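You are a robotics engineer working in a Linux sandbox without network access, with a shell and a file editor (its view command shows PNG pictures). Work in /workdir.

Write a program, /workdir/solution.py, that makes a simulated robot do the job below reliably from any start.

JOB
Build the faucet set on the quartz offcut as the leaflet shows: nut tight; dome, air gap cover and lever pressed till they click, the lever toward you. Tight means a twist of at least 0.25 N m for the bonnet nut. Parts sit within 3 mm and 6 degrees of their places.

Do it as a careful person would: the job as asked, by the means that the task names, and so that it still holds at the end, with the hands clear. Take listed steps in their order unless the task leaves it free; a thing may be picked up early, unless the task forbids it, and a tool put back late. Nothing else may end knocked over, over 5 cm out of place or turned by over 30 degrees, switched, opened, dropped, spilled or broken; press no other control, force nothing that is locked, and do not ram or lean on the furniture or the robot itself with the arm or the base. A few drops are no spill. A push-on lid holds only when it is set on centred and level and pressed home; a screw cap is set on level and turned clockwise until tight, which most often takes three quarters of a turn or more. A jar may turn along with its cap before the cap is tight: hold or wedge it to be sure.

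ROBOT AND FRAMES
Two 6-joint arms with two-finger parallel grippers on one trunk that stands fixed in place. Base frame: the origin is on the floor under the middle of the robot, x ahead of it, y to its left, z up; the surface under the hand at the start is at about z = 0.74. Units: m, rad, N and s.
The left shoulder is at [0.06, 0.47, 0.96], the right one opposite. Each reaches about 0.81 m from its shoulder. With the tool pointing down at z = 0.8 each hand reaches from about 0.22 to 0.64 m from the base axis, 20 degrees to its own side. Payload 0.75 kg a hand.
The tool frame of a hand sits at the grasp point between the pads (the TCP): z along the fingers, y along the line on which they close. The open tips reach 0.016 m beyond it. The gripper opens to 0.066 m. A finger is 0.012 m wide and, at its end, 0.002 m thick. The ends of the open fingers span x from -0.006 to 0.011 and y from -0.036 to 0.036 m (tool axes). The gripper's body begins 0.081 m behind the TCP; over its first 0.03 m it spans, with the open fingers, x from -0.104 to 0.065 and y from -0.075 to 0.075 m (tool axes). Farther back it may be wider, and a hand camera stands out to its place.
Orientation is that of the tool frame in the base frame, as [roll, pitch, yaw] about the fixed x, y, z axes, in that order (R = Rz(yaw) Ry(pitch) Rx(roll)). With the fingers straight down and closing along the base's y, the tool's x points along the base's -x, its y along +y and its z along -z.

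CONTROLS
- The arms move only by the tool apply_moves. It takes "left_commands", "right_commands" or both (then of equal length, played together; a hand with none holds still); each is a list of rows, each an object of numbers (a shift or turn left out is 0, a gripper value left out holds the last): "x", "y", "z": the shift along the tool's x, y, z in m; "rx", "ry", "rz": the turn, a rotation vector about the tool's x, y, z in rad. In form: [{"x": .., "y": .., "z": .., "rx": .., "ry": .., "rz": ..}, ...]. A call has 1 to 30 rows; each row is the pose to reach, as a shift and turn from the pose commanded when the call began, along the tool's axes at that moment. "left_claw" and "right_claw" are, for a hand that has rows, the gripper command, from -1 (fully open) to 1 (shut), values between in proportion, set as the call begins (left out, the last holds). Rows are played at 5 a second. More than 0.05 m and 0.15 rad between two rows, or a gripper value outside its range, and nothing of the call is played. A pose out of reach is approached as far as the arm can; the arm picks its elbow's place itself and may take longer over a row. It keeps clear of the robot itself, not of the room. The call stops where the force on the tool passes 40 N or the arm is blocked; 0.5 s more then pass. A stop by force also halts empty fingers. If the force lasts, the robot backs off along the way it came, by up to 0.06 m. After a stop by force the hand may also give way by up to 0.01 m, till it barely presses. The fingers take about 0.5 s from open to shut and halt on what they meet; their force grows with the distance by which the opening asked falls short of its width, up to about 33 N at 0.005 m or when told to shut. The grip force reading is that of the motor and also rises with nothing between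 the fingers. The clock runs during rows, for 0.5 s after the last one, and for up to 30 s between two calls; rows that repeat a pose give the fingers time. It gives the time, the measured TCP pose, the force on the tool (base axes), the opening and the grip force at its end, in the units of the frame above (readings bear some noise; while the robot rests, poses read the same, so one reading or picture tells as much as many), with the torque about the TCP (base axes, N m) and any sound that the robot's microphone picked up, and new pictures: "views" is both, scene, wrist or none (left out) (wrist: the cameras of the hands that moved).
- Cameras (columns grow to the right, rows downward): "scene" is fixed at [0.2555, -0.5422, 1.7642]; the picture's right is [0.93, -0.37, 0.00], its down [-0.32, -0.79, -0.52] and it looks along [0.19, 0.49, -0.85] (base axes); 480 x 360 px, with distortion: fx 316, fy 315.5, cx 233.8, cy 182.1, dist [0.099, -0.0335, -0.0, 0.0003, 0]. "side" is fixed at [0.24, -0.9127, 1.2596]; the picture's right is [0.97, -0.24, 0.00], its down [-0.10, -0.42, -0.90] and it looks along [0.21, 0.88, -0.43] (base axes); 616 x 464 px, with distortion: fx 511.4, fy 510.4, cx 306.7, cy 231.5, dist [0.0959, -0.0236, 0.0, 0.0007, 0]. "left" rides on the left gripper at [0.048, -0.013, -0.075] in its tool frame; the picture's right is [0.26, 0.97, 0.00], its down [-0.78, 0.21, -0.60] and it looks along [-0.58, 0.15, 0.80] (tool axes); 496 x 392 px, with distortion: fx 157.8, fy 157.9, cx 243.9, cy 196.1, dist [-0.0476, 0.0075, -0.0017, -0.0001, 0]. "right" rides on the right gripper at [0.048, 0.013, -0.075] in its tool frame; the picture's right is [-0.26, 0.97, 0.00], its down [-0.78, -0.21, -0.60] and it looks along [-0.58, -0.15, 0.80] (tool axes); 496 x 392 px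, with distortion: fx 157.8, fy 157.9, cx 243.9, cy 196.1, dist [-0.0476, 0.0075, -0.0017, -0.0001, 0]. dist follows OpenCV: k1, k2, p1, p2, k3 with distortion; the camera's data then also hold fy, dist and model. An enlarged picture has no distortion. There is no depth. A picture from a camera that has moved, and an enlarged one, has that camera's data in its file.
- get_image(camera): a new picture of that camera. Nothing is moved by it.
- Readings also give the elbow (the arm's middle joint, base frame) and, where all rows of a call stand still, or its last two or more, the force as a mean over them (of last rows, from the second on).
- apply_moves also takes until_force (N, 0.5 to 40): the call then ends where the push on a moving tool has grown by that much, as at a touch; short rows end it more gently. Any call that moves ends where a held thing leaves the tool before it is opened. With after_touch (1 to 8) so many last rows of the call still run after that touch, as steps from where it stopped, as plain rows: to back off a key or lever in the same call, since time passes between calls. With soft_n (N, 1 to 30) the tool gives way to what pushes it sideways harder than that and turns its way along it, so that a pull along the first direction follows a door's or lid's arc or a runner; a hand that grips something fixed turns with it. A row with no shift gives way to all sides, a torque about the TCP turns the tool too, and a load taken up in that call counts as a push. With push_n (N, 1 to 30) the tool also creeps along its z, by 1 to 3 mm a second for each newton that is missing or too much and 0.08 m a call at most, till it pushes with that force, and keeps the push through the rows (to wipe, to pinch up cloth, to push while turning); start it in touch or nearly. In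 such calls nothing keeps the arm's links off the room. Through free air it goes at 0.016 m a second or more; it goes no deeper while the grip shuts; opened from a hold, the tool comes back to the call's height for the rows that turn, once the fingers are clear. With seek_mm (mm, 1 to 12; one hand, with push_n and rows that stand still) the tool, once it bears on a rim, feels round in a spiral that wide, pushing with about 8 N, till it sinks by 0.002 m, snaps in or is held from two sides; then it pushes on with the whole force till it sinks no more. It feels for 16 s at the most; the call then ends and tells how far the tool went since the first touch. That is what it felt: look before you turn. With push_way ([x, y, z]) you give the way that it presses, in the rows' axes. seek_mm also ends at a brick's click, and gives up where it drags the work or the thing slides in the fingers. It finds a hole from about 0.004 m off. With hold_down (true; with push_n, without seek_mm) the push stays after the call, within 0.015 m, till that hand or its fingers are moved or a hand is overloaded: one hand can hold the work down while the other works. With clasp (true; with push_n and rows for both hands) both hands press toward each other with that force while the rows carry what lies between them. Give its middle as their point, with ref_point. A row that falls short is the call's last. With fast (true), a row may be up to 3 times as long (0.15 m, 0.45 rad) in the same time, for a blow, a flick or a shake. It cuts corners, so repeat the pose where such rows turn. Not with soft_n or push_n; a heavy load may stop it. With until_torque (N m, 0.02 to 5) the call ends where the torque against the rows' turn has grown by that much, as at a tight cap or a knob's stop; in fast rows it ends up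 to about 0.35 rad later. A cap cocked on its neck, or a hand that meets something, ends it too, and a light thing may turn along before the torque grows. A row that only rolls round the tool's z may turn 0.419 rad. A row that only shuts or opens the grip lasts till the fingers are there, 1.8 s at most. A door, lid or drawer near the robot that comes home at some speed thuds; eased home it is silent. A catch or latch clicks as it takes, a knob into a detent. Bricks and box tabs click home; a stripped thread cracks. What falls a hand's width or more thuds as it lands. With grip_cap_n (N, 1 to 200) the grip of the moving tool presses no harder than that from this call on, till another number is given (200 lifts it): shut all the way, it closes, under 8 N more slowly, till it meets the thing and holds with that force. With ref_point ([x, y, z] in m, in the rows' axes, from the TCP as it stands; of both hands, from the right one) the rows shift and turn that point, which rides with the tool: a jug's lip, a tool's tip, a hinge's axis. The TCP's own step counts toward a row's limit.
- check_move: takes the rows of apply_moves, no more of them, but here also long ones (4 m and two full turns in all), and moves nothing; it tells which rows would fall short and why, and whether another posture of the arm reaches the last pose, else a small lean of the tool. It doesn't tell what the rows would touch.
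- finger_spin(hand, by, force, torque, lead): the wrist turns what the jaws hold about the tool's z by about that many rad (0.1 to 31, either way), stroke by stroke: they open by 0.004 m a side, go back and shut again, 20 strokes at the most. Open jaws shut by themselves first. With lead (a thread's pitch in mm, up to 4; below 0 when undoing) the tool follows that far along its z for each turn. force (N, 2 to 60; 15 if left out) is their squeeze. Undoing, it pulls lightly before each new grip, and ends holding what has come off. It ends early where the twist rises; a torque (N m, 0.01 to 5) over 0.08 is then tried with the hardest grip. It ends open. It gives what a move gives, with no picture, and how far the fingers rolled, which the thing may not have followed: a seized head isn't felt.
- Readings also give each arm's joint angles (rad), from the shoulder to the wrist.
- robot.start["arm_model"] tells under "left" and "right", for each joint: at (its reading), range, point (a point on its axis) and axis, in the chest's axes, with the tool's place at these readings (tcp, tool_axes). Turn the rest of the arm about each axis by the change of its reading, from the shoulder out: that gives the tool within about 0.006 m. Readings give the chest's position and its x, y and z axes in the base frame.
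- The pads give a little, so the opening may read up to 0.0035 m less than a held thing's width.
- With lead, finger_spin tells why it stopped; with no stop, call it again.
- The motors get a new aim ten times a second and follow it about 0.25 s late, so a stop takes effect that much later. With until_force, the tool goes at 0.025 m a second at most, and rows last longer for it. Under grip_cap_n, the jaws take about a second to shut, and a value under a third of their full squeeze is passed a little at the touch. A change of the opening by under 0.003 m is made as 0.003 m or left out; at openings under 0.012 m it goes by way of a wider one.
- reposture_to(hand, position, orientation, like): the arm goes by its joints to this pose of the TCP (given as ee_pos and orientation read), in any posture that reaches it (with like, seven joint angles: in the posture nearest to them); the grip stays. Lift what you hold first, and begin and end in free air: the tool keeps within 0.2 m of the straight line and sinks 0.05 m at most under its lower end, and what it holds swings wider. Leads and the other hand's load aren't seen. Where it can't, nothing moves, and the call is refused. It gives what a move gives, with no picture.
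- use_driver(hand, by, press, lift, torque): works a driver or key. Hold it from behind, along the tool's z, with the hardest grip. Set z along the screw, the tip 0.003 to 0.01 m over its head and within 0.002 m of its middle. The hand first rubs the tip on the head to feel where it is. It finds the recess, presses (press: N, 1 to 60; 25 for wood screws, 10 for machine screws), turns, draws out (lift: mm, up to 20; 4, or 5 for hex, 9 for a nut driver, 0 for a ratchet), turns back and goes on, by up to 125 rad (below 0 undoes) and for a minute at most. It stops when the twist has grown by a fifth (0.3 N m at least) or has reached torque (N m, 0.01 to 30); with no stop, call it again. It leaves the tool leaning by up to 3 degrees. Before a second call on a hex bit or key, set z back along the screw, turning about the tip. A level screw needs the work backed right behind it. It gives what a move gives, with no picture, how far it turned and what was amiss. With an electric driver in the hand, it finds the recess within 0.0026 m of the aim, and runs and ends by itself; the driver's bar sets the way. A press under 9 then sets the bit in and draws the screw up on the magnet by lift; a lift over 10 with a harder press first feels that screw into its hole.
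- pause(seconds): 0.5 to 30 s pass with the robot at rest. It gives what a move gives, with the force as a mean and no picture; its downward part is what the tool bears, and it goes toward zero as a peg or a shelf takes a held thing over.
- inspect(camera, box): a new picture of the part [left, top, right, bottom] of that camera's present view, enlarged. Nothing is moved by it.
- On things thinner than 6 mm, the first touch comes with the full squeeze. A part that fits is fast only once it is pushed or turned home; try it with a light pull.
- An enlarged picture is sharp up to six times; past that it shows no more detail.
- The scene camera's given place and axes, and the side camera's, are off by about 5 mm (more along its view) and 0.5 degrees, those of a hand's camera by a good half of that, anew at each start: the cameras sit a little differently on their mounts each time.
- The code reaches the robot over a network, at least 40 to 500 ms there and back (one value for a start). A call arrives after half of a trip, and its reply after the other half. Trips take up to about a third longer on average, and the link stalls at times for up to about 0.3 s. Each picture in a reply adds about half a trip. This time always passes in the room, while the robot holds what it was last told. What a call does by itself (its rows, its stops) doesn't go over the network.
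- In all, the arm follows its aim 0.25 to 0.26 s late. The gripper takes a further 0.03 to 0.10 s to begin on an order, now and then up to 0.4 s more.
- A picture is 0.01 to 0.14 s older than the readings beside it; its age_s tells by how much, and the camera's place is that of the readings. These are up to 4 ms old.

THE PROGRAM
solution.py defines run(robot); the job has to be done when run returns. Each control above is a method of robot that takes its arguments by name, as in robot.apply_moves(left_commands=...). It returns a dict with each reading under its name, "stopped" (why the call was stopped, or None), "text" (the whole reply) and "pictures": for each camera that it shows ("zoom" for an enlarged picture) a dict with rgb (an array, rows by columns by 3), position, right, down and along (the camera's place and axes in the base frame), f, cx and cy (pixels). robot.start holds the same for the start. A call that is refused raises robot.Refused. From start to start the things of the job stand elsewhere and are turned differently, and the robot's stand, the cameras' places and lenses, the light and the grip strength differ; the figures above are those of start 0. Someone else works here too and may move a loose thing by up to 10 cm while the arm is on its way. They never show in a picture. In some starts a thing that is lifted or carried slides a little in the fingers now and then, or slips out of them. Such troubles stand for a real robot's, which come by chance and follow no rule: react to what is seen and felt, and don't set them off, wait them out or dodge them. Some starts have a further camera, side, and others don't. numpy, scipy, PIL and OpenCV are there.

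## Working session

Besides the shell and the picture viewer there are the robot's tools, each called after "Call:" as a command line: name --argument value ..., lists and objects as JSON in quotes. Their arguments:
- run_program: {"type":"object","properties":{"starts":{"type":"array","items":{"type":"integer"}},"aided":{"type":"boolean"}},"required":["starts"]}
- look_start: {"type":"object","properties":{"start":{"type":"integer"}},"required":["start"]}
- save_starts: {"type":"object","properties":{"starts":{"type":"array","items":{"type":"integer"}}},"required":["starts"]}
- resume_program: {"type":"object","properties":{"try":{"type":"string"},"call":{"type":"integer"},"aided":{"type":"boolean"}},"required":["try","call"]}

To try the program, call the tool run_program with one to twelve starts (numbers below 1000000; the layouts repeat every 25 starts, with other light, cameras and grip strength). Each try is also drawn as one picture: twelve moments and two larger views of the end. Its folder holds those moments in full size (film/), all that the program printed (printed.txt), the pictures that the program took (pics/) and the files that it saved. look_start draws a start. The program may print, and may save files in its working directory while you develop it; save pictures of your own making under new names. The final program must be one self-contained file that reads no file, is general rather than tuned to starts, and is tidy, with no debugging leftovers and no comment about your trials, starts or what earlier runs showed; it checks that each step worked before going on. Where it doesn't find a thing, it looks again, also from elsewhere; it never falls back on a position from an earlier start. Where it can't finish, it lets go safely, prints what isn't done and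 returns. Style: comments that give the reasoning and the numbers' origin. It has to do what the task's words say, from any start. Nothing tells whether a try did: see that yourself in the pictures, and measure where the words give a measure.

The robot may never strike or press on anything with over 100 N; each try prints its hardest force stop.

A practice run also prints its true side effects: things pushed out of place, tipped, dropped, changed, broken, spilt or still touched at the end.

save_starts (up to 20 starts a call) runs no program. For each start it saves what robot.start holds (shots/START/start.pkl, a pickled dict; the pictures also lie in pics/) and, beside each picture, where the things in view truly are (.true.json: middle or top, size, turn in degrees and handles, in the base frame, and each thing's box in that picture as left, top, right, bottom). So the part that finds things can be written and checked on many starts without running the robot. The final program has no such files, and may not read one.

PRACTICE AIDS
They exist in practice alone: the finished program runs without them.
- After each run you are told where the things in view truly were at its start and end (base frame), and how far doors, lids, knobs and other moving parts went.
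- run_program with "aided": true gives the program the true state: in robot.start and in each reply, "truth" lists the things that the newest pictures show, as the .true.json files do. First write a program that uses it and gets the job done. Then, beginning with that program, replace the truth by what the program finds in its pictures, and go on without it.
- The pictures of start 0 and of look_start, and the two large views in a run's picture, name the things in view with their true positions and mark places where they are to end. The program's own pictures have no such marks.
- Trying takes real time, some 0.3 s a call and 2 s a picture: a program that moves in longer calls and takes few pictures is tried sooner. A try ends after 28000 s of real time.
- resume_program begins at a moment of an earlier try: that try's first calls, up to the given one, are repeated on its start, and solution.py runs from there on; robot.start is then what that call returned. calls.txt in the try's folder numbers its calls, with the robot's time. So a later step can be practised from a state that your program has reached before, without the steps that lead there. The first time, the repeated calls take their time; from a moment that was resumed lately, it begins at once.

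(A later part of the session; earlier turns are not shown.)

```bash
cd /workdir && cat src/a_geometry.py src/c_models.py src/b_shapes.py; cat x/dbg.py x/full.py x/r10.py mk.py t13.py
```

```text
from collections import namedtuple
from contextlib import suppress
from functools import cached_property, lru_cache, partial
from itertools import islice, pairwise

import cv2
import numpy as np
from scipy.spatial import ConvexHull, cKDTree
from scipy.spatial.transform import Rotation

MM = 0.001
DEG = np.pi / 180
X, Y, Z = np.eye(3)
IDENTITY = np.eye(4)


class Trouble(Exception):
    """A step didn't work out."""


# ----------------------------------------------------------------------------
# Poses: 4x4 matrices, in metres
# ----------------------------------------------------------------------------

def rot(vector):
    vector = np.asarray(vector, float)
    return Rotation.from_rotvec(vector.reshape(-1, 3)).as_matrix().reshape(vector.shape + (3,))


def spin(axis, angles):
    """Turns by any number of angles about one unit axis."""
    angles, K = np.asarray(angles)[..., None, None], np.cross(np.eye(3), axis)
    return np.eye(3) + np.sin(angles) * K + (1 - np.cos(angles)) * (K @ K)


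def rotvec(R):
    return Rotation.from_matrix(R[..., :3, :3]).as_rotvec()


def pose(p=(0, 0, 0), R=np.eye(3)):
    T = np.zeros(np.broadcast_shapes(np.shape(p)[:-1], np.shape(R)[:-2]) + (4, 4))
    T[..., :3, :3], T[..., :3, 3], T[..., 3, 3] = R, p, 1
    return T


def inverse(T):
    R = T[..., :3, :3].swapaxes(-1, -2)
    return pose(-(R @ T[..., :3, 3:])[..., 0], R)


def apply(T, points):
    return np.asarray(points) @ T[:3, :3].T + T[:3, 3]


def moved(T, shift=(0, 0, 0), turn=(0, 0, 0)):
    """T shifted, and turned about its own origin, both along the outer axes."""
    return pose(T[..., :3, 3] + shift, rot(turn) @ T[..., :3, :3])


def orbit(T, point, turn):
    """T turned about a point, by a rotation vector."""
    return pose(point, rot(turn)) @ pose(-np.asarray(point)) @ T


def difference(A, B):
    """The shift and turn that bring B to A, as six numbers."""
    return np.r_[A[:3, 3] - B[:3, 3], rotvec(A[:3, :3] @ B[:3, :3].T)]


def norm(v):
    return np.linalg.norm(v, axis=-1)


def unit(v):
    v = np.asarray(v, float)
    return v / np.maximum(norm(v)[..., None], 1e-12)


def wrap(angle):
    return (angle + np.pi) % (2 * np.pi) - np.pi


def bearing(v):
    return np.arctan2(v[..., 1], v[..., 0])


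def swing(a, b):
    """The smallest turn, as a rotation vector, that brings direction a to b."""
    axis = np.cross(a, b)
    if norm(axis) < 1e-9:
        return np.pi * unit(np.cross(a, [0.6, 0.8, 0.1])) * (np.dot(a, b) < 0)
    return unit(axis) * np.arctan2(norm(axis), np.dot(a, b))


def angle_between(a, b):
    return np.arccos(np.clip(np.sum(unit(a) * unit(b), -1), -1, 1))




# ----------------------------------------------------------------------------
# The kit, in mm, as measured in enlarged pictures. A part's frame has its
# origin on the axis at the bottom, z up, and its front (tube, key, handle,
# nozzle) toward -x: the way it stands in the finished set.
# ----------------------------------------------------------------------------

FINE = 1.5 * MM

BASE_RING = Shape(Turned("chrome", [(21.9, 0, 0.7), (29, 0, 0.7), (29, 5), (26.8, 9.8, 1), (21.9, 9.8, 1)], step=FINE))
BEARING_RING = Shape(Turned("white", [(21.9, 0, 1), (27, 0, 1), (27, 3.2, 0.3), (26.2, 4), (22.9, 4, 0.3),
                                      (21.9, 3, 1)], step=FINE))
RINGS = BASE_RING, BEARING_RING
SPOUT = Shape(Turned("chrome", [(22, 0, 0.5), (27, 0, 1), (27, 48, 1), (22, 48, 1)]),
              rod("chrome", 10, (-25, 0, 20.4), (-167, 0, 73)), rod("chrome", 10, (-164, 0, 75), (-180, 0, 64)),
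              Turned("chrome", [(0, 44.7), (11, 44.7, 1), (11, 64, 0.5), (0, 64)], at=(-180, 0, 0)))
CARTRIDGE = Shape(Turned("blue", [(0, 0), (15.9, 0, 0.5), (17.35, 1.5), (17.35, 35.3, 0.7), (15.4, 36.6, 0.3),
                                  (12.45, 36.6, 0.7), (12.45, 53.7, 0.7), (10.5, 55.2, 0.3), (0, 55.2)], step=FINE),
                  block("white", (-4.4, 4.4), (-4.4, 4.4), (55.2, 73), step=FINE),
                  Hull("red", [(x, side * y, z) for x in (-20.5, -17) for side in (1, -1)
                               for y, z in ((0.8, 12), (2.6, 16), (2.6, 24.5))], step=FINE))
NUT = Shape(Turned("brass", [(22, 0, 1), (26.35, 0, 1), (26.35, 24, 1), (13, 24, 1), (13, 20, 0.5), (22, 20)],
                   step=FINE))
DOME = Shape(Turned("chrome", [(22, 0, 1), (26.2, 0, 1), (26.2, 8), (24.1, 11.5), (21, 13.2), (13.2, 14.2, 1),
                               (13.2, 0, 0.3)], step=FINE))
LEVER = Shape(Turned("chrome", [(0, 0), (19.5, 0, 1), (19.5, 19), (16, 24.6, 1), (0, 24.6)]),
              Hull("chrome", [(x, y, z - d) for x, z in ((-17, 21.2), (-97, 34)) for y in (-8.1, 8.1) for d in (0, 6)]))
COVER = Shape(Turned("chrome", [(0, 44), (20.1, 44), (20.1, 0), (22.5, 0, 1), (22.5, 46), (20.1, 52, 1), (0, 52)]),
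              Turned("dark", [(0, 43), (19.5, 43), (19.5, 0, 1), (20, 0), (20, 44), (0, 44)]))
PUMP = Shape(Turned("white", [(0, 0), (3.1, 0), (5.6, 2.5), (5.6, 44.5), (0, 44.5)], step=FINE),
             Turned("chrome", [(0, 44.5), (12.9, 44.5, 1), (12.9, 59, 1), (5.1, 59, 0.7), (5.1, 75, 0.7),
                               (12.9, 75, 1), (12.9, 88), (11.4, 89.5, 1), (0, 89.5)], step=FINE),
             rod("chrome", 3.5, (-12, 0, 84), (-60, 0, 82)), rod("chrome", 3.3, (-59, 0, 83), (-66, 0, 74)))

# The slab with what is fixed to it: the faucet body, the air gap's stub and
# the soap flange. The origin is on the body's axis in the slab's top face.
SIDE = 95
SLAB = Shape(block("quartz", (-60, 60), (-140, 140), (-30, 0), step=4 * MM),
             Turned("brass", [(0, 0), (21.1, 0, 1), (21.1, 17.9, 1), (21.1, 20.1, 1), (21.1, 46.9, 1), (21.1, 49.1, 1),
                              (21.1, 74.5), (19.6, 76, 0.7), (19, 76, 0.7), (17.8, 74.8, 0.5), (17.8, 51), (0, 51)]),
             Turned("white", [(0, 0), (24, 0, 1), (24, 3, 0.5), (18.6, 3, 1), (18.6, 39, 0.5), (15.5, 42, 0.3),
                              (0, 42)], at=(0, SIDE, 0)),
             Turned("chrome", [(0, 0), (19.4, 0, 1), (19.4, 14, 1), (8.7, 14, 1), (6, 11.5, 1), (6, 1), (0, 1)],
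                    at=(0, -SIDE, 0)))


def peg(x, y, radius, height):
    return Turned("wood", [(0, -55), (radius, -55, 0.5), (radius, height - 55, 1), (0, height - 55)], (x, y, 0),
                  step=3 * MM)


# The kit board under the slab, with its stands, in the slab's frame.
BOARD_X, BOARD_Y, BOARD_TOP, TABLE_TOP, TABLE_EDGE = (-150, 170), (-440, 440), -55.5, -67.5, -290
BOARD = Shape(block("wood", BOARD_X, BOARD_Y, (TABLE_TOP, BOARD_TOP), step=8 * MM))
RING_PEGS = np.array([(-75, y, -48) for y in (215, 300, 385)])      # where a ring rests on a peg's shoulder
LEVER_PEG = np.array([120, -215, -50])
STANDS = Shape(peg(70, 215, 20.5, 33), peg(70, 395, 11.5, 44), peg(120, -215, 16, 5), peg(120, -215, 5, 18),
               peg(120, -300, 16, 43), *(peg(x, y, r, h) for x, y, _ in RING_PEGS for r, h in ((24, 7), (20, 11))))
# The A3 leaflet leans back on its easel, somewhere along the back of the board.
LEAFLET = Shape(Hull("white", [(x, y, z) for x, z in ((188, -67), (340, 200), (400, -67)) for y in (-213, 213)],
                     step=8 * MM))


# ----------------------------------------------------------------------------
# The gripper, in mm along the tool's axes, from the task's figures and from
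# pictures that one hand took of the other
# ----------------------------------------------------------------------------

WIDEST = 0.066
# Cuts through a finger: z, the span in x, and the span in y beyond half the opening.
FINGER_CUTS = [(16, (-1.3, 8.4), (0.2, 1.9)), (-20, (-13.6, 16.5), (3.3, 15.6)), (-36, (-24, 20), (4, 22)),
               (-52, (-33, 30), (5, 26)), (-75, (-26, 21), (6, 25))]
PAD = np.array([3.5, 0, 8]) * MM       # the middle of a fingertip's solid end
PINCH = np.array([5, 0, 13]) * MM      # where the tapered fingers bear on a part


@lru_cache(maxsize=64)
def fingers(opening_mm, cuts=len(FINGER_CUTS)):
    return Shape(*(Hull("black", [(x, side * (opening_mm / 2 + y), z) for z, xs, ys in pair for x in xs for y in ys],
                        crease=0, step=(1 if cuts == 2 else 6) * MM)
                   for side in (1, -1) for pair in zip(FINGER_CUTS, FINGER_CUTS[1:cuts])))


TIPS = Shape(*fingers(round(WIDEST / MM), 2).solids)
TIPS.edges = TIPS.edges[TIPS.edges[:, 2] > -17 * MM]        # without the cut where the model ends


@lru_cache(maxsize=2)
def palm(camera_side):
    """The rail, the wrist, the hand camera on its stalk and the bracket opposite."""
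    coarse = dict(step=10 * MM)
    return Shape(block("black", (-30, 20), (-75, 75), (-105, -75), **coarse),
                 block("black", (-34, 30), (-35, 35), (-215, -105), **coarse),
                 block("black", (20, 65), (-2 * camera_side, 32 * camera_side), (-96, -68), **coarse),
                 block("black", (-125, -30), (-26, 26), (-148, -92), **coarse))
# ----------------------------------------------------------------------------
# Solids: what a camera can see of them and what a hand can bump into
# ----------------------------------------------------------------------------

GREY, WHITE, BRASS, BLUE, RED, DARK = range(6)
COLOURS = {"white": WHITE, "brass": BRASS, "blue": BLUE, "red": RED, "dark": DARK}


def spaced(a, b, step):
    """Points about a step apart along the line from a to b."""
    n = max(1, int(round(norm(b - a) / step)))
    return a + (b - a) * ((np.arange(n) + 0.5) / n)[:, None]


def edge_rows(points, tangent, normal_a, normal_b, crease):
    """Edge samples: place, direction, both faces' normals, and how plainly the
    edge shows where it isn't part of the outline (0 to 1)."""
    columns = [np.broadcast_to(c, points.shape) for c in (points, tangent, normal_a, normal_b)]
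    return np.column_stack(columns + [np.full(len(points), float(crease))])


def transformed(table, T):
    """A table of a place and directions to each row, moved by T."""
    table = table.copy()
    for k in range(0, table.shape[1] - 2, 3):
        table[:, k:k + 3] = table[:, k:k + 3] @ T[:3, :3].T
    table[:, :3] += T[:3, 3]
    return table


class Turned:
    """A solid of revolution. The profile lists (radius, height[, crease]) in
    mm with the material on its left; one that doesn't end on the axis closes
    on itself."""

    def __init__(self, material, profile, at=(0, 0, 0), axis=Z, step=2 * MM):
        self.material = material
        self.frame = pose(np.array(at) * MM, rot(swing(Z, unit(axis))))
        closed = profile[0][0] > 0
        crease = [p[2] if len(p) > 2 else 0 for p in profile]
        corners = np.array([p[:2] for p in profile], float) * MM
        self.a = corners if closed else corners[:-1]
        self.b = np.roll(corners, -1, 0)[:len(self.a)]
        flat = unit(self.b - self.a)[:, ::-1] * [1, -1]
        self.radius = norm(corners).max()

        def ring(r, z, count, phase=0.0):
            t = (np.arange(count) + phase) * 2 * np.pi / count
            return np.column_stack([r * np.cos(t), r * np.sin(t), np.full(count, z)])

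        edges, skin = [], []
        for i, (r, z) in enumerate(corners):
            if r > 0:
                n = max(16, int(2 * np.pi * r / step))
                edges.append(edge_rows(ring(r, z, n), ring(1, 0, n, n / 4), ring(*flat[i - 1], n),
                                       ring(*flat[i], n), crease[i]))
        for a, b, normal in zip(self.a, self.b, flat):
            # 64 facets keep the outline within 0.12 % of the radius.
            for r, z in spaced(a, b, step) if abs(normal[0]) > 0.05 else ():
                edges.append(edge_rows(ring(r, z, 64), ring(*unit(b - a), 64), ring(*normal, 64, -0.5),
                                       ring(*normal, 64, 0.5), 0))
            bands = spaced(a, b, 1.5 * step)
            for r, z in bands:
                n = max(4, int(2 * np.pi * r / (1.5 * step)))
                area = 2 * np.pi * r * norm(b - a) / len(bands)
                skin.append(np.column_stack([ring(r, z, n), ring(*normal, n), np.full(n, area / n)]))
        self.edges, self.skin = transformed(np.vstack(edges), self.frame), transformed(np.vstack(skin), self.frame)
        self.middle = self.frame[:3, 3]

    def hit(self, origin, rays):
        """The multiple of each ray at which it first meets the solid."""
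        o, d = (origin - self.middle) @ self.frame[:3, :3], rays @ self.frame[:3, :3]
        rise = self.b[:, 1] - self.a[:, 1]
        rise = np.where(np.abs(rise) < 2e-5, 2e-5, rise)     # a flat face as a very blunt cone
        slope = (self.b[:, 0] - self.a[:, 0]) / rise
        r0, dr = self.a[:, 0] + slope * (o[2] - self.a[:, 1]), slope * d[:, 2:]
        A = (d[:, :2] ** 2).sum(1)[:, None] - dr ** 2
        B = (d[:, :2] @ o[:2])[:, None] - r0 * dr
        square = B * B - A * (o[:2] @ o[:2] - r0 ** 2)
        root, A = np.sqrt(np.maximum(square, 0)), np.where(A == 0, 1e-18, A)
        best = np.full(len(d), np.inf)
        for t in (-B - root) / A, (-B + root) / A:
            along = (o[2] + t * d[:, 2:] - self.a[:, 1]) / rise
            best = np.minimum(best, np.where((square >= 0) & (along >= 0) & (along <= 1) & (t > 0), t, np.inf).min(1))
        return best


class Hull:
    """The convex hull of corners given in mm."""

    def __init__(self, material, corners, crease=1.0, step=2 * MM):
        self.material = material
        hull = ConvexHull(np.array(corners, float) * MM)
        self.corners = hull.points[hull.vertices]
        self.planes = np.unique(hull.equations.round(7) + 0.0, axis=0)
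        self.middle = self.corners.mean(0)
        self.radius = norm(self.corners - self.middle).max()
        edges, skin = [], []
        for i, (facet, neighbours) in enumerate(zip(hull.simplices, hull.neighbors)):
            normal = hull.equations[i, :3]
            for k, j in enumerate(neighbours):
                bend = angle_between(normal, hull.equations[j, :3])
                if j > i and bend > 1e-3:
                    a, b = hull.points[np.delete(facet, k)]
                    edges.append(edge_rows(spaced(a, b, step), unit(b - a), normal, hull.equations[j, :3],
                                           crease * (bend > 30 * DEG)))
            a, b, c = hull.points[facet]
            lines = zip(spaced(a, b, 1.5 * step), spaced(c, b, 1.5 * step * norm(b - c) / norm(b - a)))
            points = np.vstack([spaced(u, v, 1.5 * step) for u, v in lines])
            area = norm(np.cross(b - a, c - a)) / 2
            skin.append(np.hstack([points, np.tile([*normal, area / len(points)], (len(points), 1))]))
        self.edges, self.skin = np.vstack(edges), np.vstack(skin)

    def hit(self, origin, rays):
        rate = rays @ self.planes[:, :3].T
        t = -(self.planes[:, :3] @ origin + self.planes[:, 3]) / np.where(rate == 0, 1e-18, rate)
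        enter, leave = np.where(rate < 0, t, -np.inf).max(1), np.where(rate >= 0, t, np.inf).min(1)
        return np.where((enter <= leave) & (enter > 0), enter, np.inf)


def block(material, xs, ys, zs, **options):
    return Hull(material, [(x, y, z) for x in xs for y in ys for z in zs], **options)


def rod(material, radius, start, end):
    way = np.subtract(end, start)
    return Turned(material, [(0, 0), (radius, 0), (radius, norm(way)), (0, norm(way))], start, way)


class Shape:
    """Solids that move as one."""

    def __init__(self, *solids):
        self.solids = solids
        self.edges = np.vstack([s.edges for s in solids])
        self.skin = np.vstack([s.skin for s in solids])
        self.colours = np.concatenate([[COLOURS.get(s.material, GREY)] * len(s.skin) for s in solids])
        self.chrome = np.concatenate([[s.material == "chrome"] * len(s.skin) for s in solids])
        self.hull = self.edges[ConvexHull(self.edges[:, :3]).vertices, :3]
        self.middle = (self.hull.min(0) + self.hull.max(0)) / 2
        self.radius = norm(self.hull - self.middle).max()
        points = np.vstack([self.edges[:, :3], self.skin[:, :3]])
        self.cloud = points[np.unique(np.floor(points / (3 * MM)), axis=0, return_index=True)[1]]

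    def hit(self, T, origin, rays):
        origin, rays = (origin - T[:3, 3]) @ T[:3, :3], rays @ T[:3, :3]
        best, directions = np.full(len(rays), np.inf), unit(rays)
        for solid in self.solids:
            to = solid.middle - origin
            near = np.flatnonzero(to @ to - (directions @ to) ** 2 < solid.radius ** 2)
            if len(near):
                best[near] = np.minimum(best[near], solid.hit(origin, rays[near]))
        return best


class Assembly:
    """The slab's shape with parts mounted on it, to be fitted as one. The parts
    lend only their round cores, which look the same however they are turned."""

    def __init__(self, slab, parts):
        self.members = [(slab, IDENTITY)] + parts
        self.edges = np.vstack([slab.edges] + [transformed(shape.edges[norm(shape.edges[:, :2]) < 0.03], T) for shape, T in parts])

    def hit(self, T, origin, rays):
        return np.min([shape.hit(T @ U, origin, rays) for shape, U in self.members], 0)


def gap(hulls, T, points, limit=0.04):
    """About how far the nearest point lies outside convex solids at the pose T."""
    local = apply(inverse(T), points)
    corners = np.vstack([hull.corners for hull in hulls])
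    for k in range(3):
        local = local[(local[:, k] > corners[:, k].min() - limit) & (local[:, k] < corners[:, k].max() + limit)]
    for hull in hulls:
        near = local[norm(local - hull.middle) < hull.radius + limit]
        if len(near):
            limit = min(limit, (hull.planes[:, :3] @ near.T + hull.planes[:, 3:]).max(0).min())
    return limit


def unhidden(eye, points, scene):
    """Which points can be seen from the eye past a list of (shape, pose)."""
    clear = np.ones(len(points), bool)
    for shape, T in scene:
        clear[clear] = shape.hit(T, eye, points[clear] - eye) > 1
    return clear


import pickle, time, os, resource
np.set_printoptions(precision=1, suppress=True, linewidth=200)
LOG = []
CALLS = [0]
SHAPES = {id(v): k for k, v in list(globals().items()) if isinstance(v, Shape)}
def fmt(v):
    if isinstance(v, (float, np.floating)): return f"{v:.2f}"
    if isinstance(v, tuple): return "(" + " ".join(fmt(x) for x in v) + ")"
    if isinstance(v, list): return "[" + " ".join(fmt(x) for x in v) + "]"
    return str(v)
def note(tag, picture=None, items=(), **values):
    if picture is not None:
        tag = f"#{len(LOG)} " + tag
        def name(sh): return SHAPES.get(id(sh)) or ("fingers", round(sh.solids[0].corners[:, 1].min() * 2000 - 0.4))
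        d = dict(tag=tag, jpg=cv2.imencode(".png", picture.rgb)[1], f=picture.f, cx=picture.centre[0], cy=picture.centre[1], position=picture.eye.copy(),
                        right=picture.T[:3, 0].copy(), down=picture.T[:3, 1].copy(), along=picture.T[:3, 2].copy(), q=getattr(picture, "q", None),
                        scene=[(name(sh), T) for sh, T in picture.scene], items=[(name(sh), T) for sh, T in items])
        with open("log.pkl", "ab") as f: pickle.dump(d, f)
        LOG.append(None)
    print(f"[{CALLS[0]}] {tag}", *(f"{k}={fmt(v)}" for k, v in values.items()), file=OUT, flush=True)
OUT = open("notes.txt", "a")
class Spy:
    def __init__(s, robot): s.robot, s.start, s.Refused, s.last = robot, robot.start, robot.Refused, robot.start
    def __getattr__(s, name):
        def call(**kw):
            t = time.time(); r = getattr(s.robot, name)(**kw); CALLS[0] += 1
            if "clock" in r: s.last = r
            keep = {k: v for k, v in r.items() if k not in ("pictures",)}
            with open("calls.pkl", "ab") as f: pickle.dump((CALLS[0], name, kw, keep, time.time() - t), f)
            if r.get("stopped") or r.get("heard"): note("   ->", stopped=r.get("stopped"), heard=r.get("heard"))
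            return r
        return call
def checkpoint(w, name):
    st = dict(arms=[{k: v for k, v in a.__dict__.items() if k not in ("robot", "palm", "reply", "lens")} for a in w.arms],
              parts=[{k: v for k, v in p.__dict__.items() if k in ("T", "mounted", "sure", "fast")} for p in w.parts],
              leaflet=[T for _, T in w.leaflet], calls=CALLS[0])
    if not os.path.exists("start.pkl"): pickle.dump(w.robot.start, open("start.pkl", "wb"))
    pickle.dump(st, open(f"cp_{name}.pkl", "wb"))
    note("CHECKPOINT " + name, clock=w.robot.last["clock"], cpu=time.process_time(), MB=resource.getrusage(0).ru_maxrss // 1000)
def restore(cls, robot, run, name):
    st = pickle.load(open(f"/workdir/runs/{run}/cp_{name}.pkl", "rb")); spy = Spy(robot); now = robot.start
    spy.start = pickle.load(open(f"/workdir/runs/{run}/start.pkl", "rb")); w = cls(spy)
    for a, d in zip(w.arms, st["arms"]):
        a.__dict__.update(d)
        if a.side + "_ee_pos" in now: a.take(now)
    for p, d in zip(w.parts, st["parts"]): p.__dict__.update(d)
    w.leaflet = [(LEAFLET, T) for T in st["leaflet"]]; CALLS[0] = st["calls"]
    return w
def replay_aims(w, run, upto):
    with open(f"/workdir/runs/{run}/calls.pkl", "rb") as f:
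        for _ in range(upto):
            n, name, kw, r, t = pickle.load(f)
            for a in w.arms:
                if name == "reposture_to" and kw["hand"] == a.side:
                    a.aim = inverse(a.root) @ pose(kw["position"], Rotation.from_euler("xyz", kw["orientation"]).as_matrix())
                if name == "apply_moves" and a.side + "_commands" in kw:
                    row = list(kw[a.side + "_commands"][-1].values()); a.aim = a.aim @ pose(row[:3], rot(row[3:])); a.take(r)
                    if r["stopped"]: a.aim = a.read
    CALLS[0] = upto
def truth(w, name):
    return [(np.array(t["centre"]) * 1000, t["yaw"], t["tilt"]) for t in w.robot.last.get("truth", []) if name in t["name"]]
_run, _mount, _prepare = run, Hands.mount, Hands.prepare
def mount(self, part):
    _mount(self, part); checkpoint(self, f"done{self.parts.index(part)}" + "r" * all(p.mounted for p in self.parts))
def prepare(self):
    _prepare(self); checkpoint(self, "ready")
Hands.mount, Hands.prepare = mount, prepare
def run(robot):
    _run(Spy(robot))
def run(robot):
    w = restore(Hands, robot, "015_start126", "done4"); replay_aims(w, "015_start126", 240)
    nut = w.parts[5]; nut.T = pose(70 * MM * Z)
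    w.rise(w.arms[1], 0.06)
    print(w.fasten(nut), nut.T[2, 3])
import sys,glob,re
s=''.join(open(f).read() for f in sorted(glob.glob('/workdir/src/*.py')))
if len(sys.argv)==1:
    s=re.sub(r'(?m)^ *(for picture in pictures: |if aside: )?note\(.*\n','',s)
    assert 'note(' not in s and 'truth(' not in s
for f in sys.argv[1:]: s+='\n\n'+open(f).read()
compile(s,'solution.py','exec')
open('/workdir/solution.py','w').write(s); print(len(s.splitlines()),'lines')
from dev import *
import dev
LEGS=[]
def note(tag,picture=None,items=(),**v):
    if 'plan' in tag: LEGS.append(v['legs'])
dev.note=note
def fake(run,name):
    st=pickle.load(open(f'/workdir/runs/{run}/cp_{name}.pkl','rb')); r=FakeRobot(0); r.start=pickle.load(open(f'/workdir/runs/{run}/start.pkl','rb')); w=Hands(r)
    for a,d in zip(w.arms,st['arms']): a.__dict__.update(d)
    for p,d in zip(w.parts,st['parts']): p.__dict__.update(d)
    w.leaflet=[(LEAFLET,T) for T in st['leaflet']]
    return w
if __name__=='__main__':
    w=fake('019_start163','done7'); p=w.parts[8]
    print('middle',p.middle*1000,'axis',p.T[:3,2],'leaf',w.leaflet[0][1][:3,3], 'shoulder',w.arms[1].base[:3,3]*1000)
    arm=w.arms[1]; cloud=w.cloud(p)
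    R = pointing(*(g.ravel() for g in np.meshgrid(YAWS, np.arange(20,80,4)*DEG, np.arange(-90, 91, 15) * DEG)))
    for hold in p.bands+[band((0,0,10),Z,22.5),band((0,0,20),Z,22.5)]:
      askew=np.abs(R[:, :, 1] @ p.T[:3, :3] @ hold.axis)
      for pad in PAD,PINCH:
        tools=pose(apply(p.T,hold.centre)-R@pad,R)[askew<0.38]
        q=arm.joints(tools); hr=w.headroom(arm,tools,0.057)
        ok=np.flatnonzero((q[:,2]>0.5)&(hr>-0.7*MM)&(q[:,1]<1.25))
        print('band',hold.centre*1000,pad*1000,len(ok))
        for k in ok[np.argsort(q[ok,1])][:4]: print('    ',q[k].round(2),'tilt',round(np.arccos(-tools[k,2,2])/DEG),'hr',round(hr[k]*1000,1),'room',round(w.room(arm,tools[k],cloud,0.057,0.01)*1000,1),awkwardness(q[k]),awkwardness(arm.joints(raised(tools[k],0.03))))
    print(len(w.makeshifts(p)), w.plan(p), LEGS)
```

```bash
cd /workdir && grep -nE "twist|stroke|sweep|TROUBLE|->" runs/021_start207/notes.txt | sed -n 1,140p | cut -c1-200
```

```text
135:[195] TROUBLE what=the spout has been moved
144:[213] TROUBLE what=the hand doesn't get to the spout
280:[412] sweep arm=right turn=-101.61 tilt=44.00
284:[423] TROUBLE what=the hand doesn't get to the nut
289:[430] sweep arm=right turn=-106.45 tilt=44.00
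296:[447] stroke z=73.22 end=-106.45 M=0.21 off=[ 0.  -1.8 -3.3 -2.7  5.9 -5.4]
300:[455] stroke z=72.67 end=-106.45 M=0.22 off=[-1.2 -0.8 -4.7 -5.4 11.3 -0.5]
304:[462] stroke z=72.40 end=-106.45 M=0.19 off=[  1.7  -2.1  -0.3   6.1   4.7 -11.8]
308:[469] stroke z=71.89 end=-106.45 M=0.15 off=[-0.2 -1.3 -2.2 -1.4  9.7 -9. ]
312:[476] stroke z=71.55 end=-106.45 M=0.23 off=[ 1.1 -2.1 -2.6  2.6  5.9 -5.2]
316:[485] stroke z=71.01 end=-106.45 M=0.21 off=[ 0.5 -1.2  0.4  1.9  1.9 -2.5]
320:[492] stroke z=70.76 end=-106.45 M=0.19 off=[ 0.3 -1.7 -0.2  1.3  2.1 -0.6]
324:[500] stroke z=70.20 end=-106.45 M=0.16 off=[-1.5 -0.5 -4.9  0.9 16.  -7. ]
328:[507] stroke z=69.77 end=-106.45 M=0.20 off=[-0.2 -1.2 -2.1 -0.2  6.8 -2.4]
332:[514] stroke z=69.47 end=-106.45 M=0.15 off=[-0.1 -1.2 -1.9  1.7  9.6 -5.8]
336:[521] twist yaw=128.13 M=[-80. -32.   9.] nut=[] slab=[]
337:[522] twist yaw=126.82 M=[-99. -39.  17.] nut=[] slab=[]
338:[523] twist yaw=125.54 M=[-93. -33.  10.] nut=[] slab=[]
339:[524] twist yaw=124.37 M=[-100.  -34.    8.] nut=[] slab=[]
340:[525] twist yaw=123.29 M=[-103.  -46.   15.] nut=[] slab=[]
341:[526] twist yaw=122.20 M=[-91. -74.  11.] nut=[] slab=[]
342:[527] twist yaw=121.12 M=[-88. -46.  16.] nut=[] slab=[]
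343:[528] twist yaw=120.15 M=[-85. -66.  12.] nut=[] slab=[]
344:[529] twist yaw=119.02 M=[-85. -66.  19.] nut=[] slab=[]
345:[530] twist yaw=117.81 M=[-87. -51.  11.] nut=[] slab=[]
346:[531] twist yaw=116.74 M=[-97. -50.  13.] nut=[] slab=[]
347:[532] twist yaw=115.64 M=[-85. -51.  16.] nut=[] slab=[]
348:[533] twist yaw=114.54 M=[-86. -51.  15.] nut=[] slab=[]
349:[534] twist yaw=113.26 M=[-86. -56.  13.] nut=[] slab=[]
350:[535] twist yaw=111.69 M=[-74. -44.  17.] nut=[] slab=[]
351:[536] twist yaw=110.32 M=[-78. -46.  11.] nut=[] slab=[]
352:[537] twist yaw=108.91 M=[-73. -43.  14.] nut=[] slab=[]
353:[538] twist yaw=107.28 M=[-72. -35.  17.] nut=[] slab=[]
354:[539] twist yaw=105.66 M=[-80. -39.  20.] nut=[] slab=[]
355:[540] twist yaw=103.77 M=[-69. -34.  17.] nut=[] slab=[]
356:[541]    -> stopped=stopped in row 2 (right hand): the held thing left the tool; the commanded pose is now the measured one heard=None
357:[541] twist yaw=100.86 M=[-25.   1.   0.] nut=[] slab=[]
358:[542] twist yaw=99.29 M=[-87. -68.  38.] nut=[] slab=[]
359:[543] twist yaw=97.86 M=[-93. -73.  39.] nut=[] slab=[]
361:[553] stroke z=69.31 end=-106.45 M=0.21 off=[  3.6  -2.9   9.4  20.2  -0.8 -23.5]
365:[563] stroke z=68.21 end=-106.45 M=0.22 off=[-2.   0.2  1.9 11.4 11.  -8.8]
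369:[573] stroke z=67.68 end=-106.45 M=0.21 off=[  3.1  -1.9  13.5  25.   -8.3 -14.3]
373:[583] stroke z=67.26 end=-106.45 M=0.25 off=[  6.3  -4.3   9.   24.4  -6.  -20.1]
377:[592] twist yaw=127.19 M=[  1. -37.  17.] nut=[] slab=[]
378:[593] twist yaw=125.19 M=[-34. -27.  41.] nut=[] slab=[]
379:[594] twist yaw=123.55 M=[-30. -37.  46.] nut=[] slab=[]
380:[595]    -> stopped=stopped in row 2 (right hand): the held thing left the tool; the commanded pose is now the measured one heard=None
381:[595] twist yaw=120.27 M=[ 0.  2. -7.] nut=[] slab=[]
382:[596] twist yaw=119.40 M=[-81. -56.  22.] nut=[] slab=[]
383:[597] twist yaw=118.27 M=[-81. -76.  17.] nut=[] slab=[]
384:[598] twist yaw=117.17 M=[-59. -99.  30.] nut=[] slab=[]
385:[599] twist yaw=116.53 M=[ -67. -103.   26.] nut=[] slab=[]
386:[600] twist yaw=115.70 M=[ -61. -102.   26.] nut=[] slab=[]
387:[601] twist yaw=114.44 M=[-73. -78.  24.] nut=[] slab=[]
388:[602] twist yaw=113.19 M=[-47. -86.  25.] nut=[] slab=[]
389:[603] twist yaw=111.58 M=[-37. -83.  22.] nut=[] slab=[]
390:[604] twist yaw=109.52 M=[-27. -71.  23.] nut=[] slab=[]
391:[605] twist yaw=107.55 M=[-44. -67.  13.] nut=[] slab=[]
392:[606] twist yaw=105.78 M=[-52. -74.  -7.] nut=[] slab=[]
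393:[607] twist yaw=104.16 M=[-90. -74. -14.] nut=[] slab=[]
394:[608] twist yaw=102.41 M=[-77. -66. -27.] nut=[] slab=[]
395:[609] twist yaw=100.25 M=[-87. -52. -41.] nut=[] slab=[]
396:[610] twist yaw=97.98 M=[-97. -41. -54.] nut=[] slab=[]
397:[611]    -> stopped=stopped in row 2 (right hand): the held thing left the tool; the commanded pose is now the measured one heard=None
398:[611] twist yaw=96.66 M=[-15.  -1.  -6.] nut=[] slab=[]
400:[621]    -> stopped=stopped in row 6 (right hand): the held thing left the tool; the commanded pose is now the measured one heard=None
401:[621] TROUBLE what=stopped in row 6 (right hand): the held thing left the tool; the commanded pose is now the measured one
406:[629] sweep arm=right turn=-106.45 tilt=44.00
413:[644] stroke z=67.30 end=-106.45 M=0.32 off=[-0.1 -1.6 -5.2  1.  13.1 -7.7]
417:[651] twist yaw=130.20 M=[-65. -29.  41.] nut=[] slab=[]
418:[652] twist yaw=128.99 M=[-79. -36.  35.] nut=[] slab=[]
419:[653] twist yaw=127.97 M=[-61. -61.  24.] nut=[] slab=[]
420:[654] twist yaw=126.67 M=[-54. -53.  29.] nut=[] slab=[]
421:[655] twist yaw=125.32 M=[-69. -37.  23.] nut=[] slab=[]
422:[656] twist yaw=124.05 M=[-61. -53.  27.] nut=[] slab=[]
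423:[657] twist yaw=122.95 M=[-70. -46.  32.] nut=[] slab=[]
424:[658] twist yaw=121.87 M=[-65. -70.  23.] nut=[] slab=[]
425:[659] twist yaw=120.90 M=[-64. -46.  46.] nut=[] slab=[]
426:[660] twist yaw=119.82 M=[-75. -54.  37.] nut=[] slab=[]
427:[661] twist yaw=118.60 M=[-64. -38.  45.] nut=[] slab=[]
428:[662] twist yaw=117.28 M=[-49. -41.  51.] nut=[] slab=[]
429:[663] twist yaw=115.96 M=[-55. -41.  42.] nut=[] slab=[]
430:[664] twist yaw=114.50 M=[-53. -34.  42.] nut=[] slab=[]
431:[665] twist yaw=113.11 M=[-44. -47.  36.] nut=[] slab=[]
432:[666]    -> stopped=stopped in row 2 (right hand): the held thing left the tool; the commanded pose is now the measured one heard=None
433:[666] twist yaw=109.96 M=[  6. -20. -16.] nut=[] slab=[]
434:[667] twist yaw=107.96 M=[-38. -68.  12.] nut=[] slab=[]
435:[668] twist yaw=105.71 M=[-14. -48.  19.] nut=[] slab=[]
436:[669] twist yaw=104.04 M=[-33. -62.  26.] nut=[] slab=[]
437:[670] twist yaw=102.10 M=[-58. -68.  -3.] nut=[] slab=[]
438:[671] twist yaw=100.76 M=[-96. -96.  -9.] nut=[] slab=[]
439:[672] twist yaw=99.10 M=[-81. -70. -22.] nut=[] slab=[]
441:[682] stroke z=67.50 end=-106.45 M=0.14 off=[  6.4  -4.5  11.7  16.9  -9.3 -16.5]
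445:[692] stroke z=67.17 end=-106.45 M=0.45 off=[  4.9  -2.6  10.4  12.5 -11.   -7.5]
449:[701] twist yaw=129.65 M=[-29. -55.  36.] nut=[] slab=[]
450:[702] twist yaw=128.59 M=[-48. -77.  34.] nut=[] slab=[]
451:[703] twist yaw=126.94 M=[-61. -57.   7.] nut=[] slab=[]
452:[704] twist yaw=125.46 M=[-30. -68.  31.] nut=[] slab=[]
453:[705] twist yaw=123.82 M=[-68. -47.   4.] nut=[] slab=[]
454:[706] twist yaw=121.54 M=[ -5. -50.  13.] nut=[] slab=[]
455:[707] twist yaw=119.58 M=[-17. -22.  36.] nut=[] slab=[]
456:[708] twist yaw=117.46 M=[-16. -44.  37.] nut=[] slab=[]
457:[709]    -> stopped=stopped in row 2 (right hand): the held thing left the tool; the commanded pose is now the measured one heard=None
458:[709] twist yaw=114.51 M=[-9.  1. -3.] nut=[] slab=[]
459:[710] twist yaw=113.56 M=[-85. -95.  23.] nut=[] slab=[]
460:[711] twist yaw=112.69 M=[-84. -94.  30.] nut=[] slab=[]
461:[712] twist yaw=111.75 M=[-77. -95.  30.] nut=[] slab=[]
462:[713] twist yaw=110.91 M=[-97. -79.  28.] nut=[] slab=[]
463:[714] twist yaw=110.11 M=[-88. -87.  26.] nut=[] slab=[]
464:[715] twist yaw=109.41 M=[-107.  -67.   35.] nut=[] slab=[]
465:[716] twist yaw=107.77 M=[-82. -35.  24.] nut=[] slab=[]
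466:[717] twist yaw=105.89 M=[-72. -35.  19.] nut=[] slab=[]
467:[718] twist yaw=103.39 M=[-46. -48.  -5.] nut=[] slab=[]
468:[719] twist yaw=102.15 M=[-84. -90. -12.] nut=[] slab=[]
469:[720] twist yaw=100.70 M=[-109.  -54.   -5.] nut=[] slab=[]
470:[721] twist yaw=98.85 M=[-104.  -47.  -10.] nut=[] slab=[]
472:[731] stroke z=67.20 end=-106.45 M=0.22 off=[  7.   -4.1  11.5  26.1 -13.2 -23.2]
476:[740] twist yaw=129.53 M=[-26. -64.  35.] nut=[] slab=[]
477:[741] twist yaw=126.97 M=[-1.  0. 32.] nut=[] slab=[]
478:[742] twist yaw=124.46 M=[ 13. -30.  33.] nut=[] slab=[]
479:[743]    -> stopped=stopped in row 2 (right hand): the held thing left the tool; the commanded pose is now the measured one heard=None
480:[743] twist yaw=122.03 M=[-12.   2.  -4.] nut=[] slab=[]
481:[744] twist yaw=120.80 M=[-75. -55.  23.] nut=[] slab=[]
482:[745] twist yaw=119.30 M=[-50. -76.  30.] nut=[] slab=[]
483:[746] twist yaw=117.78 M=[-44. -52.  26.] nut=[] slab=[]
484:[747] twist yaw=115.97 M=[-11. -47.   7.] nut=[] slab=[]
485:[748] twist yaw=113.93 M=[-54. -39.   5.] nut=[] slab=[]
486:[749] twist yaw=111.89 M=[-57. -29.  -1.] nut=[] slab=[]
487:[750] twist yaw=110.14 M=[-48. -73.   3.] nut=[] slab=[]
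488:[751] twist yaw=107.75 M=[-21. -60.  -3.] nut=[] slab=[]
489:[752] twist yaw=105.26 M=[-55. -29.  -4.] nut=[] slab=[]
490:[753] twist yaw=102.85 M=[-38. -52. -13.] nut=[] slab=[]
491:[754] twist yaw=100.21 M=[-47. -53. -11.] nut=[] slab=[]
492:[755] twist yaw=96.67 M=[-17. -30. -26.] nut=[] slab=[]
494:[765]    -> stopped=stopped in row 6 (right hand): the held thing left the tool; the commanded pose is now the measured one heard=None
495:[765] TROUBLE what=stopped in row 6 (right hand): the held thing left the tool; the commanded pose is now the measured one
500:[773] sweep arm=right turn=-101.61 tilt=44.00
507:[788] stroke z=67.36 end=-101.61 M=0.28 off=[-0.2 -1.3 -4.7 -0.7 13.1 -6.9]
511:[795] twist yaw=135.24 M=[-79. -58.  46.] nut=[] slab=[]
512:[796] twist yaw=134.54 M=[-74. -41.  58.] nut=[] slab=[]
```

```bash
cd /workdir && for s in 205 215 217 218 220 222 224; do echo == $s; grep -E "twist|->.*left the tool" runs/021_start$s/notes.txt | cut -c1-90 | awk '{printf "%s ", $0; print ""}' | sed -e 's/nut=.*//' | paste -sd' ' | sed -e 's/twist//g' | cut -c1-1800; done; cat cl.py
```

```text
== 205
[154]    -> stopped=stopped in row 10 (left hand): the held thing left the tool; the comma  [503]  yaw=138.46 M=[-74. -65.  27.]  [504]  yaw=137.19 M=[-73. -64.  27.]  [505]  yaw=136.01 M=[-90. -71.  31.]  [506]  yaw=134.98 M=[-94. -67.  37.]  [507]  yaw=134.01 M=[-97. -66.  39.]  [508]  yaw=133.29 M=[-82. -92.  49.]  [509]  yaw=132.41 M=[-102.  -97.   35.]  [510]  yaw=131.50 M=[-83. -84.  43.]  [511]  yaw=130.80 M=[-102.  -76.   52.]  [512]  yaw=130.29 M=[-96. -72.  56.]  [513]  yaw=129.58 M=[-91. -78.  56.] 
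== 215
[292]    -> stopped=stopped in row 4 (right hand): the held thing left the tool; the comma  [414]  yaw=132.98 M=[-48. -51.   9.]  [415]  yaw=131.54 M=[-61. -59.  11.]  [416]  yaw=130.23 M=[-70. -66.  10.]  [417]  yaw=129.05 M=[-75. -74.  15.]  [418]  yaw=128.00 M=[-95. -72.  11.]  [419]  yaw=126.88 M=[-100.  -81.   10.]  [420]  yaw=125.78 M=[-100.  -83.   16.]  [421]  yaw=124.86 M=[-104.  -82.   15.]  [422]  yaw=124.07 M=[-108.  -84.   13.]  [423]  yaw=122.80 M=[-90. -66.  11.]  [424]  yaw=121.67 M=[-93. -70.   9.]  [425]  yaw=120.54 M=[-103.  -74.   13.]  [426]  yaw=119.56 M=[-102.  -68.   20.]  [427]  yaw=118.25 M=[-105.  -67.   13.]  [428]  yaw=117.19 M=[-107.  -59.   16.]  [429]  yaw=115.81 M=[-88. -52.  11.]  [430]  yaw=114.37 M=[-89. -50.  13.]  [431]  yaw=112.83 M=[-87. -49.  17.]  [432]  yaw=111.38 M=[-91. -47.  16.]  [433]  yaw=109.65 M=[-96. -55.  26.]  [434]  yaw=107.47 M=[-73. -38.  17.]  [435]  yaw=104.97 M=[-53. -31.  19.]  [436]  yaw=102.59 M=[-68. -30.  16.]  [505]  yaw=139.57 M=[-68. -38.  37.]  [506]  yaw=138.18 M=[-58. -57.  45.]  [507]  yaw=136.18 M=[-26. -17.  29.]  [508]  yaw=134.65 M=[-43. -44.  45.]  [509]  yaw=133.32 M=[-52. -45.  41.]  [510]  yaw=131.89 M=[-63. -34.  28.]  [511]  yaw=129.86 M=[-47. -24.  25.]  [512]  yaw=128.29 M=[-62. -26.  31.]  [513]  yaw=125.76 M=[ 0.  6. 42.]  [514]  yaw=122.69 M=[ -2. -21.  -9.]  [515]  yaw=120.51 M=[-62. -39. -27.]  [516]  yaw=119.85 M=[-103.  -65.  -22.]  [517]  yaw=118.03 M=[-68. -51. -21.]  [518]  yaw=116.76 M=[-55. -29. -18.]  [519]  yaw=115.12 M=[ -9. -32.  -2.]  [520]  yaw=112.88 M=[-50.   5.  -2.]  [521]  yaw=110.53 M=[-48.  -8.  -5.]  [522]  yaw=108.29 M=[-12.  -1.   2.]  [523]    -> stopped=stopped in row 2 (right hand): the held thing left the tool; the comma  [531]    -> stopped=stopped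 in row
== 217
[155]    -> stopped=stopped in row 10 (left hand): the held thing left the tool; the comma  [175]    -> stopped=stopped in row 4 (left hand): the held thing left the tool; the comman  [410]  yaw=133.16 M=[-72. -62.  17.]  [411]  yaw=131.30 M=[-57. -57.  14.]  [412]  yaw=129.66 M=[-62. -54.  10.]  [413]  yaw=128.01 M=[-66. -59.  14.]  [414]  yaw=126.44 M=[-75. -68.  15.]  [415]  yaw=125.00 M=[-79. -66.  14.]  [416]  yaw=123.51 M=[-84. -74.  12.]  [417]  yaw=122.01 M=[-83. -66.  15.]  [418]  yaw=120.35 M=[-79. -53.  16.]  [419]  yaw=118.87 M=[-79. -57.  16.]  [420]  yaw=117.26 M=[-80. -53.  13.]  [421]  yaw=115.35 M=[-71. -44.  16.]  [422]  yaw=113.37 M=[-71. -39.  14.]  [423]  yaw=111.26 M=[-63. -34.  14.]  [424]    -> stopped=stopped in row 2 (right hand): the held thing left the tool; the comma  [424]  yaw=107.93 M=[-41. -27. -18.]  [425]  yaw=106.55 M=[-103.  -58.   32.]  [426]  yaw=105.29 M=[-75. -59.  28.]  [427]  yaw=103.70 M=[-69. -59.  23.]  [428]  yaw=101.28 M=[-53. -50.  -1.]  [557]  yaw=134.08 M=[-60. -40.  48.]  [558]  yaw=132.34 M=[-38. -24.  47.]  [559]  yaw=130.59 M=[-38. -10.  46.]  [560]  yaw=128.11 M=[ 0. -8. 19.]  [561]  yaw=125.78 M=[  9. -12.  29.]  [562]    -> stopped=stopped in row 2 (right hand): the held thing left the tool; the comma  [562]  yaw=122.72 M=[-17.  11.   3.]  [563]  yaw=121.62 M=[-92. -69.  35.]  [564]  yaw=120.56 M=[-95. -69.  34.]  [565]  yaw=119.04 M=[-61. -45.  36.]  [566]  yaw=118.20 M=[-85. -81.  41.]  [567]  yaw=117.15 M=[-71. -90.  32.]  [568]  yaw=115.50 M=[-65. -79.  28.]  [569]  yaw=113.57 M=[-47. -40.  36.]  [570]  yaw=111.74 M=[-80. -84. -18.]  [571]  yaw=110.04 M=[-24. -58.   6.]  [572]  yaw=107.67 M=[-38. -57.  -3.]  [573]  yaw=104.60 M=[-42. -41. -30.]  [574]    -> stopped=stopped in row 2 (right hand):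 the held thin
== 218
[470]  yaw=138.31 M=[-75. -37.  58.]  [471]  yaw=137.33 M=[-76. -41.  56.]  [472]  yaw=136.46 M=[-61. -72.  62.] 
== 220
[469]  yaw=133.86 M=[-63. -62.  35.]  [470]  yaw=132.77 M=[-62. -86.  31.]  [471]  yaw=131.46 M=[-51. -53.  54.]  [472]  yaw=130.26 M=[-60. -69.  37.]  [473]  yaw=128.93 M=[-68. -70.   7.]  [474]  yaw=126.83 M=[-56. -29.  21.]  [475]  yaw=125.29 M=[-48. -62.  16.]  [476]  yaw=123.56 M=[-53. -66.  20.]  [477]  yaw=122.00 M=[-61. -73.  33.]  [478]  yaw=120.86 M=[-89. -79.  36.]  [479]  yaw=119.44 M=[-57. -71.  49.]  [480]  yaw=118.24 M=[-68. -67.  52.]  [481]  yaw=116.96 M=[-65. -71.  58.] 
== 222
[456]  yaw=137.88 M=[-17. -41.  22.]  [457]  yaw=136.20 M=[-40. -47.  19.]  [458]  yaw=134.64 M=[-46. -56.  24.]  [459]  yaw=133.20 M=[-57. -70.  18.]  [460]  yaw=131.89 M=[-64. -61.  32.]  [461]  yaw=130.81 M=[-78. -80.  25.]  [462]  yaw=129.83 M=[-90. -73.  27.]  [463]  yaw=128.96 M=[-112.  -81.   21.]  [464]  yaw=128.05 M=[-89. -66.  31.]  [465]  yaw=127.14 M=[-83. -69.  31.]  [466]  yaw=126.28 M=[-112.  -70.   35.]  [467]  yaw=125.43 M=[-95. -77.  40.]  [468]  yaw=124.85 M=[-96. -78.  50.]  [469]  yaw=123.70 M=[-68. -59.  30.]  [470]  yaw=122.07 M=[-66. -53.  43.]  [471]  yaw=120.99 M=[-63. -59.  47.]  [472]  yaw=119.88 M=[-42. -64.  59.]  [473]  yaw=118.53 M=[-67. -43.  46.]  [474]  yaw=117.12 M=[-42. -60.  41.]  [475]  yaw=115.51 M=[-55. -35.  40.]  [476]  yaw=114.15 M=[-60. -53.  46.]  [477]  yaw=111.77 M=[-29. -19.  -8.]  [478]    -> stopped=stopped in row 1 (right hand): the held thing left the tool; the comma  [478]  yaw=110.78 M=[-46. -57. -10.]  [479]  yaw=109.94 M=[-66. -88.  27.]  [480]  yaw=108.78 M=[-54. -76.  30.]  [490]    -> stopped=stopped in row 6 (right hand): the held thing left the tool; the comma  [516]    -> stopped=stopped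 in row 6 (right hand): the held thing left the tool; the comma  [547]  yaw=139.09 M=[-71. -50.  33.]  [548]  yaw=138.05 M=[-55. -38.  48.]  [549]  yaw=136.72 M=[-69. -48.  22.]  [550]  yaw=135.49 M=[-53. -34.  46.]  [551]  yaw=134.64 M=[-51. -86.  47.]  [552]  yaw=133.42 M=[-43. -40.  38.]  [553]  yaw=132.26 M=[-71. -54.  32.]  [554]  yaw=131.17 M=[-65. -68.  32.]  [555]  yaw=129.63 M=[-48. -74.  23.]  [556]  yaw=128.29 M=[-54. -82.  17.]  [557]  yaw=126.76 M=[-46. -83.  14.]  [558]  yaw=125.71 M=[-76. -63.  30.]  [559]  yaw=123.64 M=[-20. -41.   7.]  [560]  yaw=121.69 M=[-25. -21.  44.]  [561]  yaw=119.88 M=[ -6. -49.  24.]
== 224
[448]  yaw=133.73 M=[-50. -33.  58.]  [449]  yaw=131.58 M=[-39. -24.  58.]  [450]  yaw=129.34 M=[-41. -41.  53.] 
from dev import *
# usage: cl.py RUN from to [side]: calls with readings
C=unpickle(rdir(sys.argv[1])+'/calls.pkl'); lo,hi=int(sys.argv[2]),int(sys.argv[3])
for n,name,kw,r,t in C:
    if lo<=n<=hi:
        if name=='inspect': print(n,'inspect'); continue
        s='left' if 'left_commands' in kw or kw.get('hand')=='left' else 'right'
        rows=kw.get(s+'_commands',[]); last=np.array(list(rows[-1].values()))*1000 if rows else None
        print(n,name[:5],s[0],len(rows),last.round(0) if rows else '',{k:v for k,v in kw.items() if 'commands' not in k},'pos',np.array(r[s+'_ee_pos'])*1000,'q',np.array(r[s+'_joint angles'])[[0,1,3,4,5,6]],'F',r[s+'_ft_force'],'M',r[s+'_moment'],'w',r[s+'_width'],r['stopped'] or '', [l for l in r['text'].split('\n') if not l.startswith(('left','right','clock','chest'))])
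```

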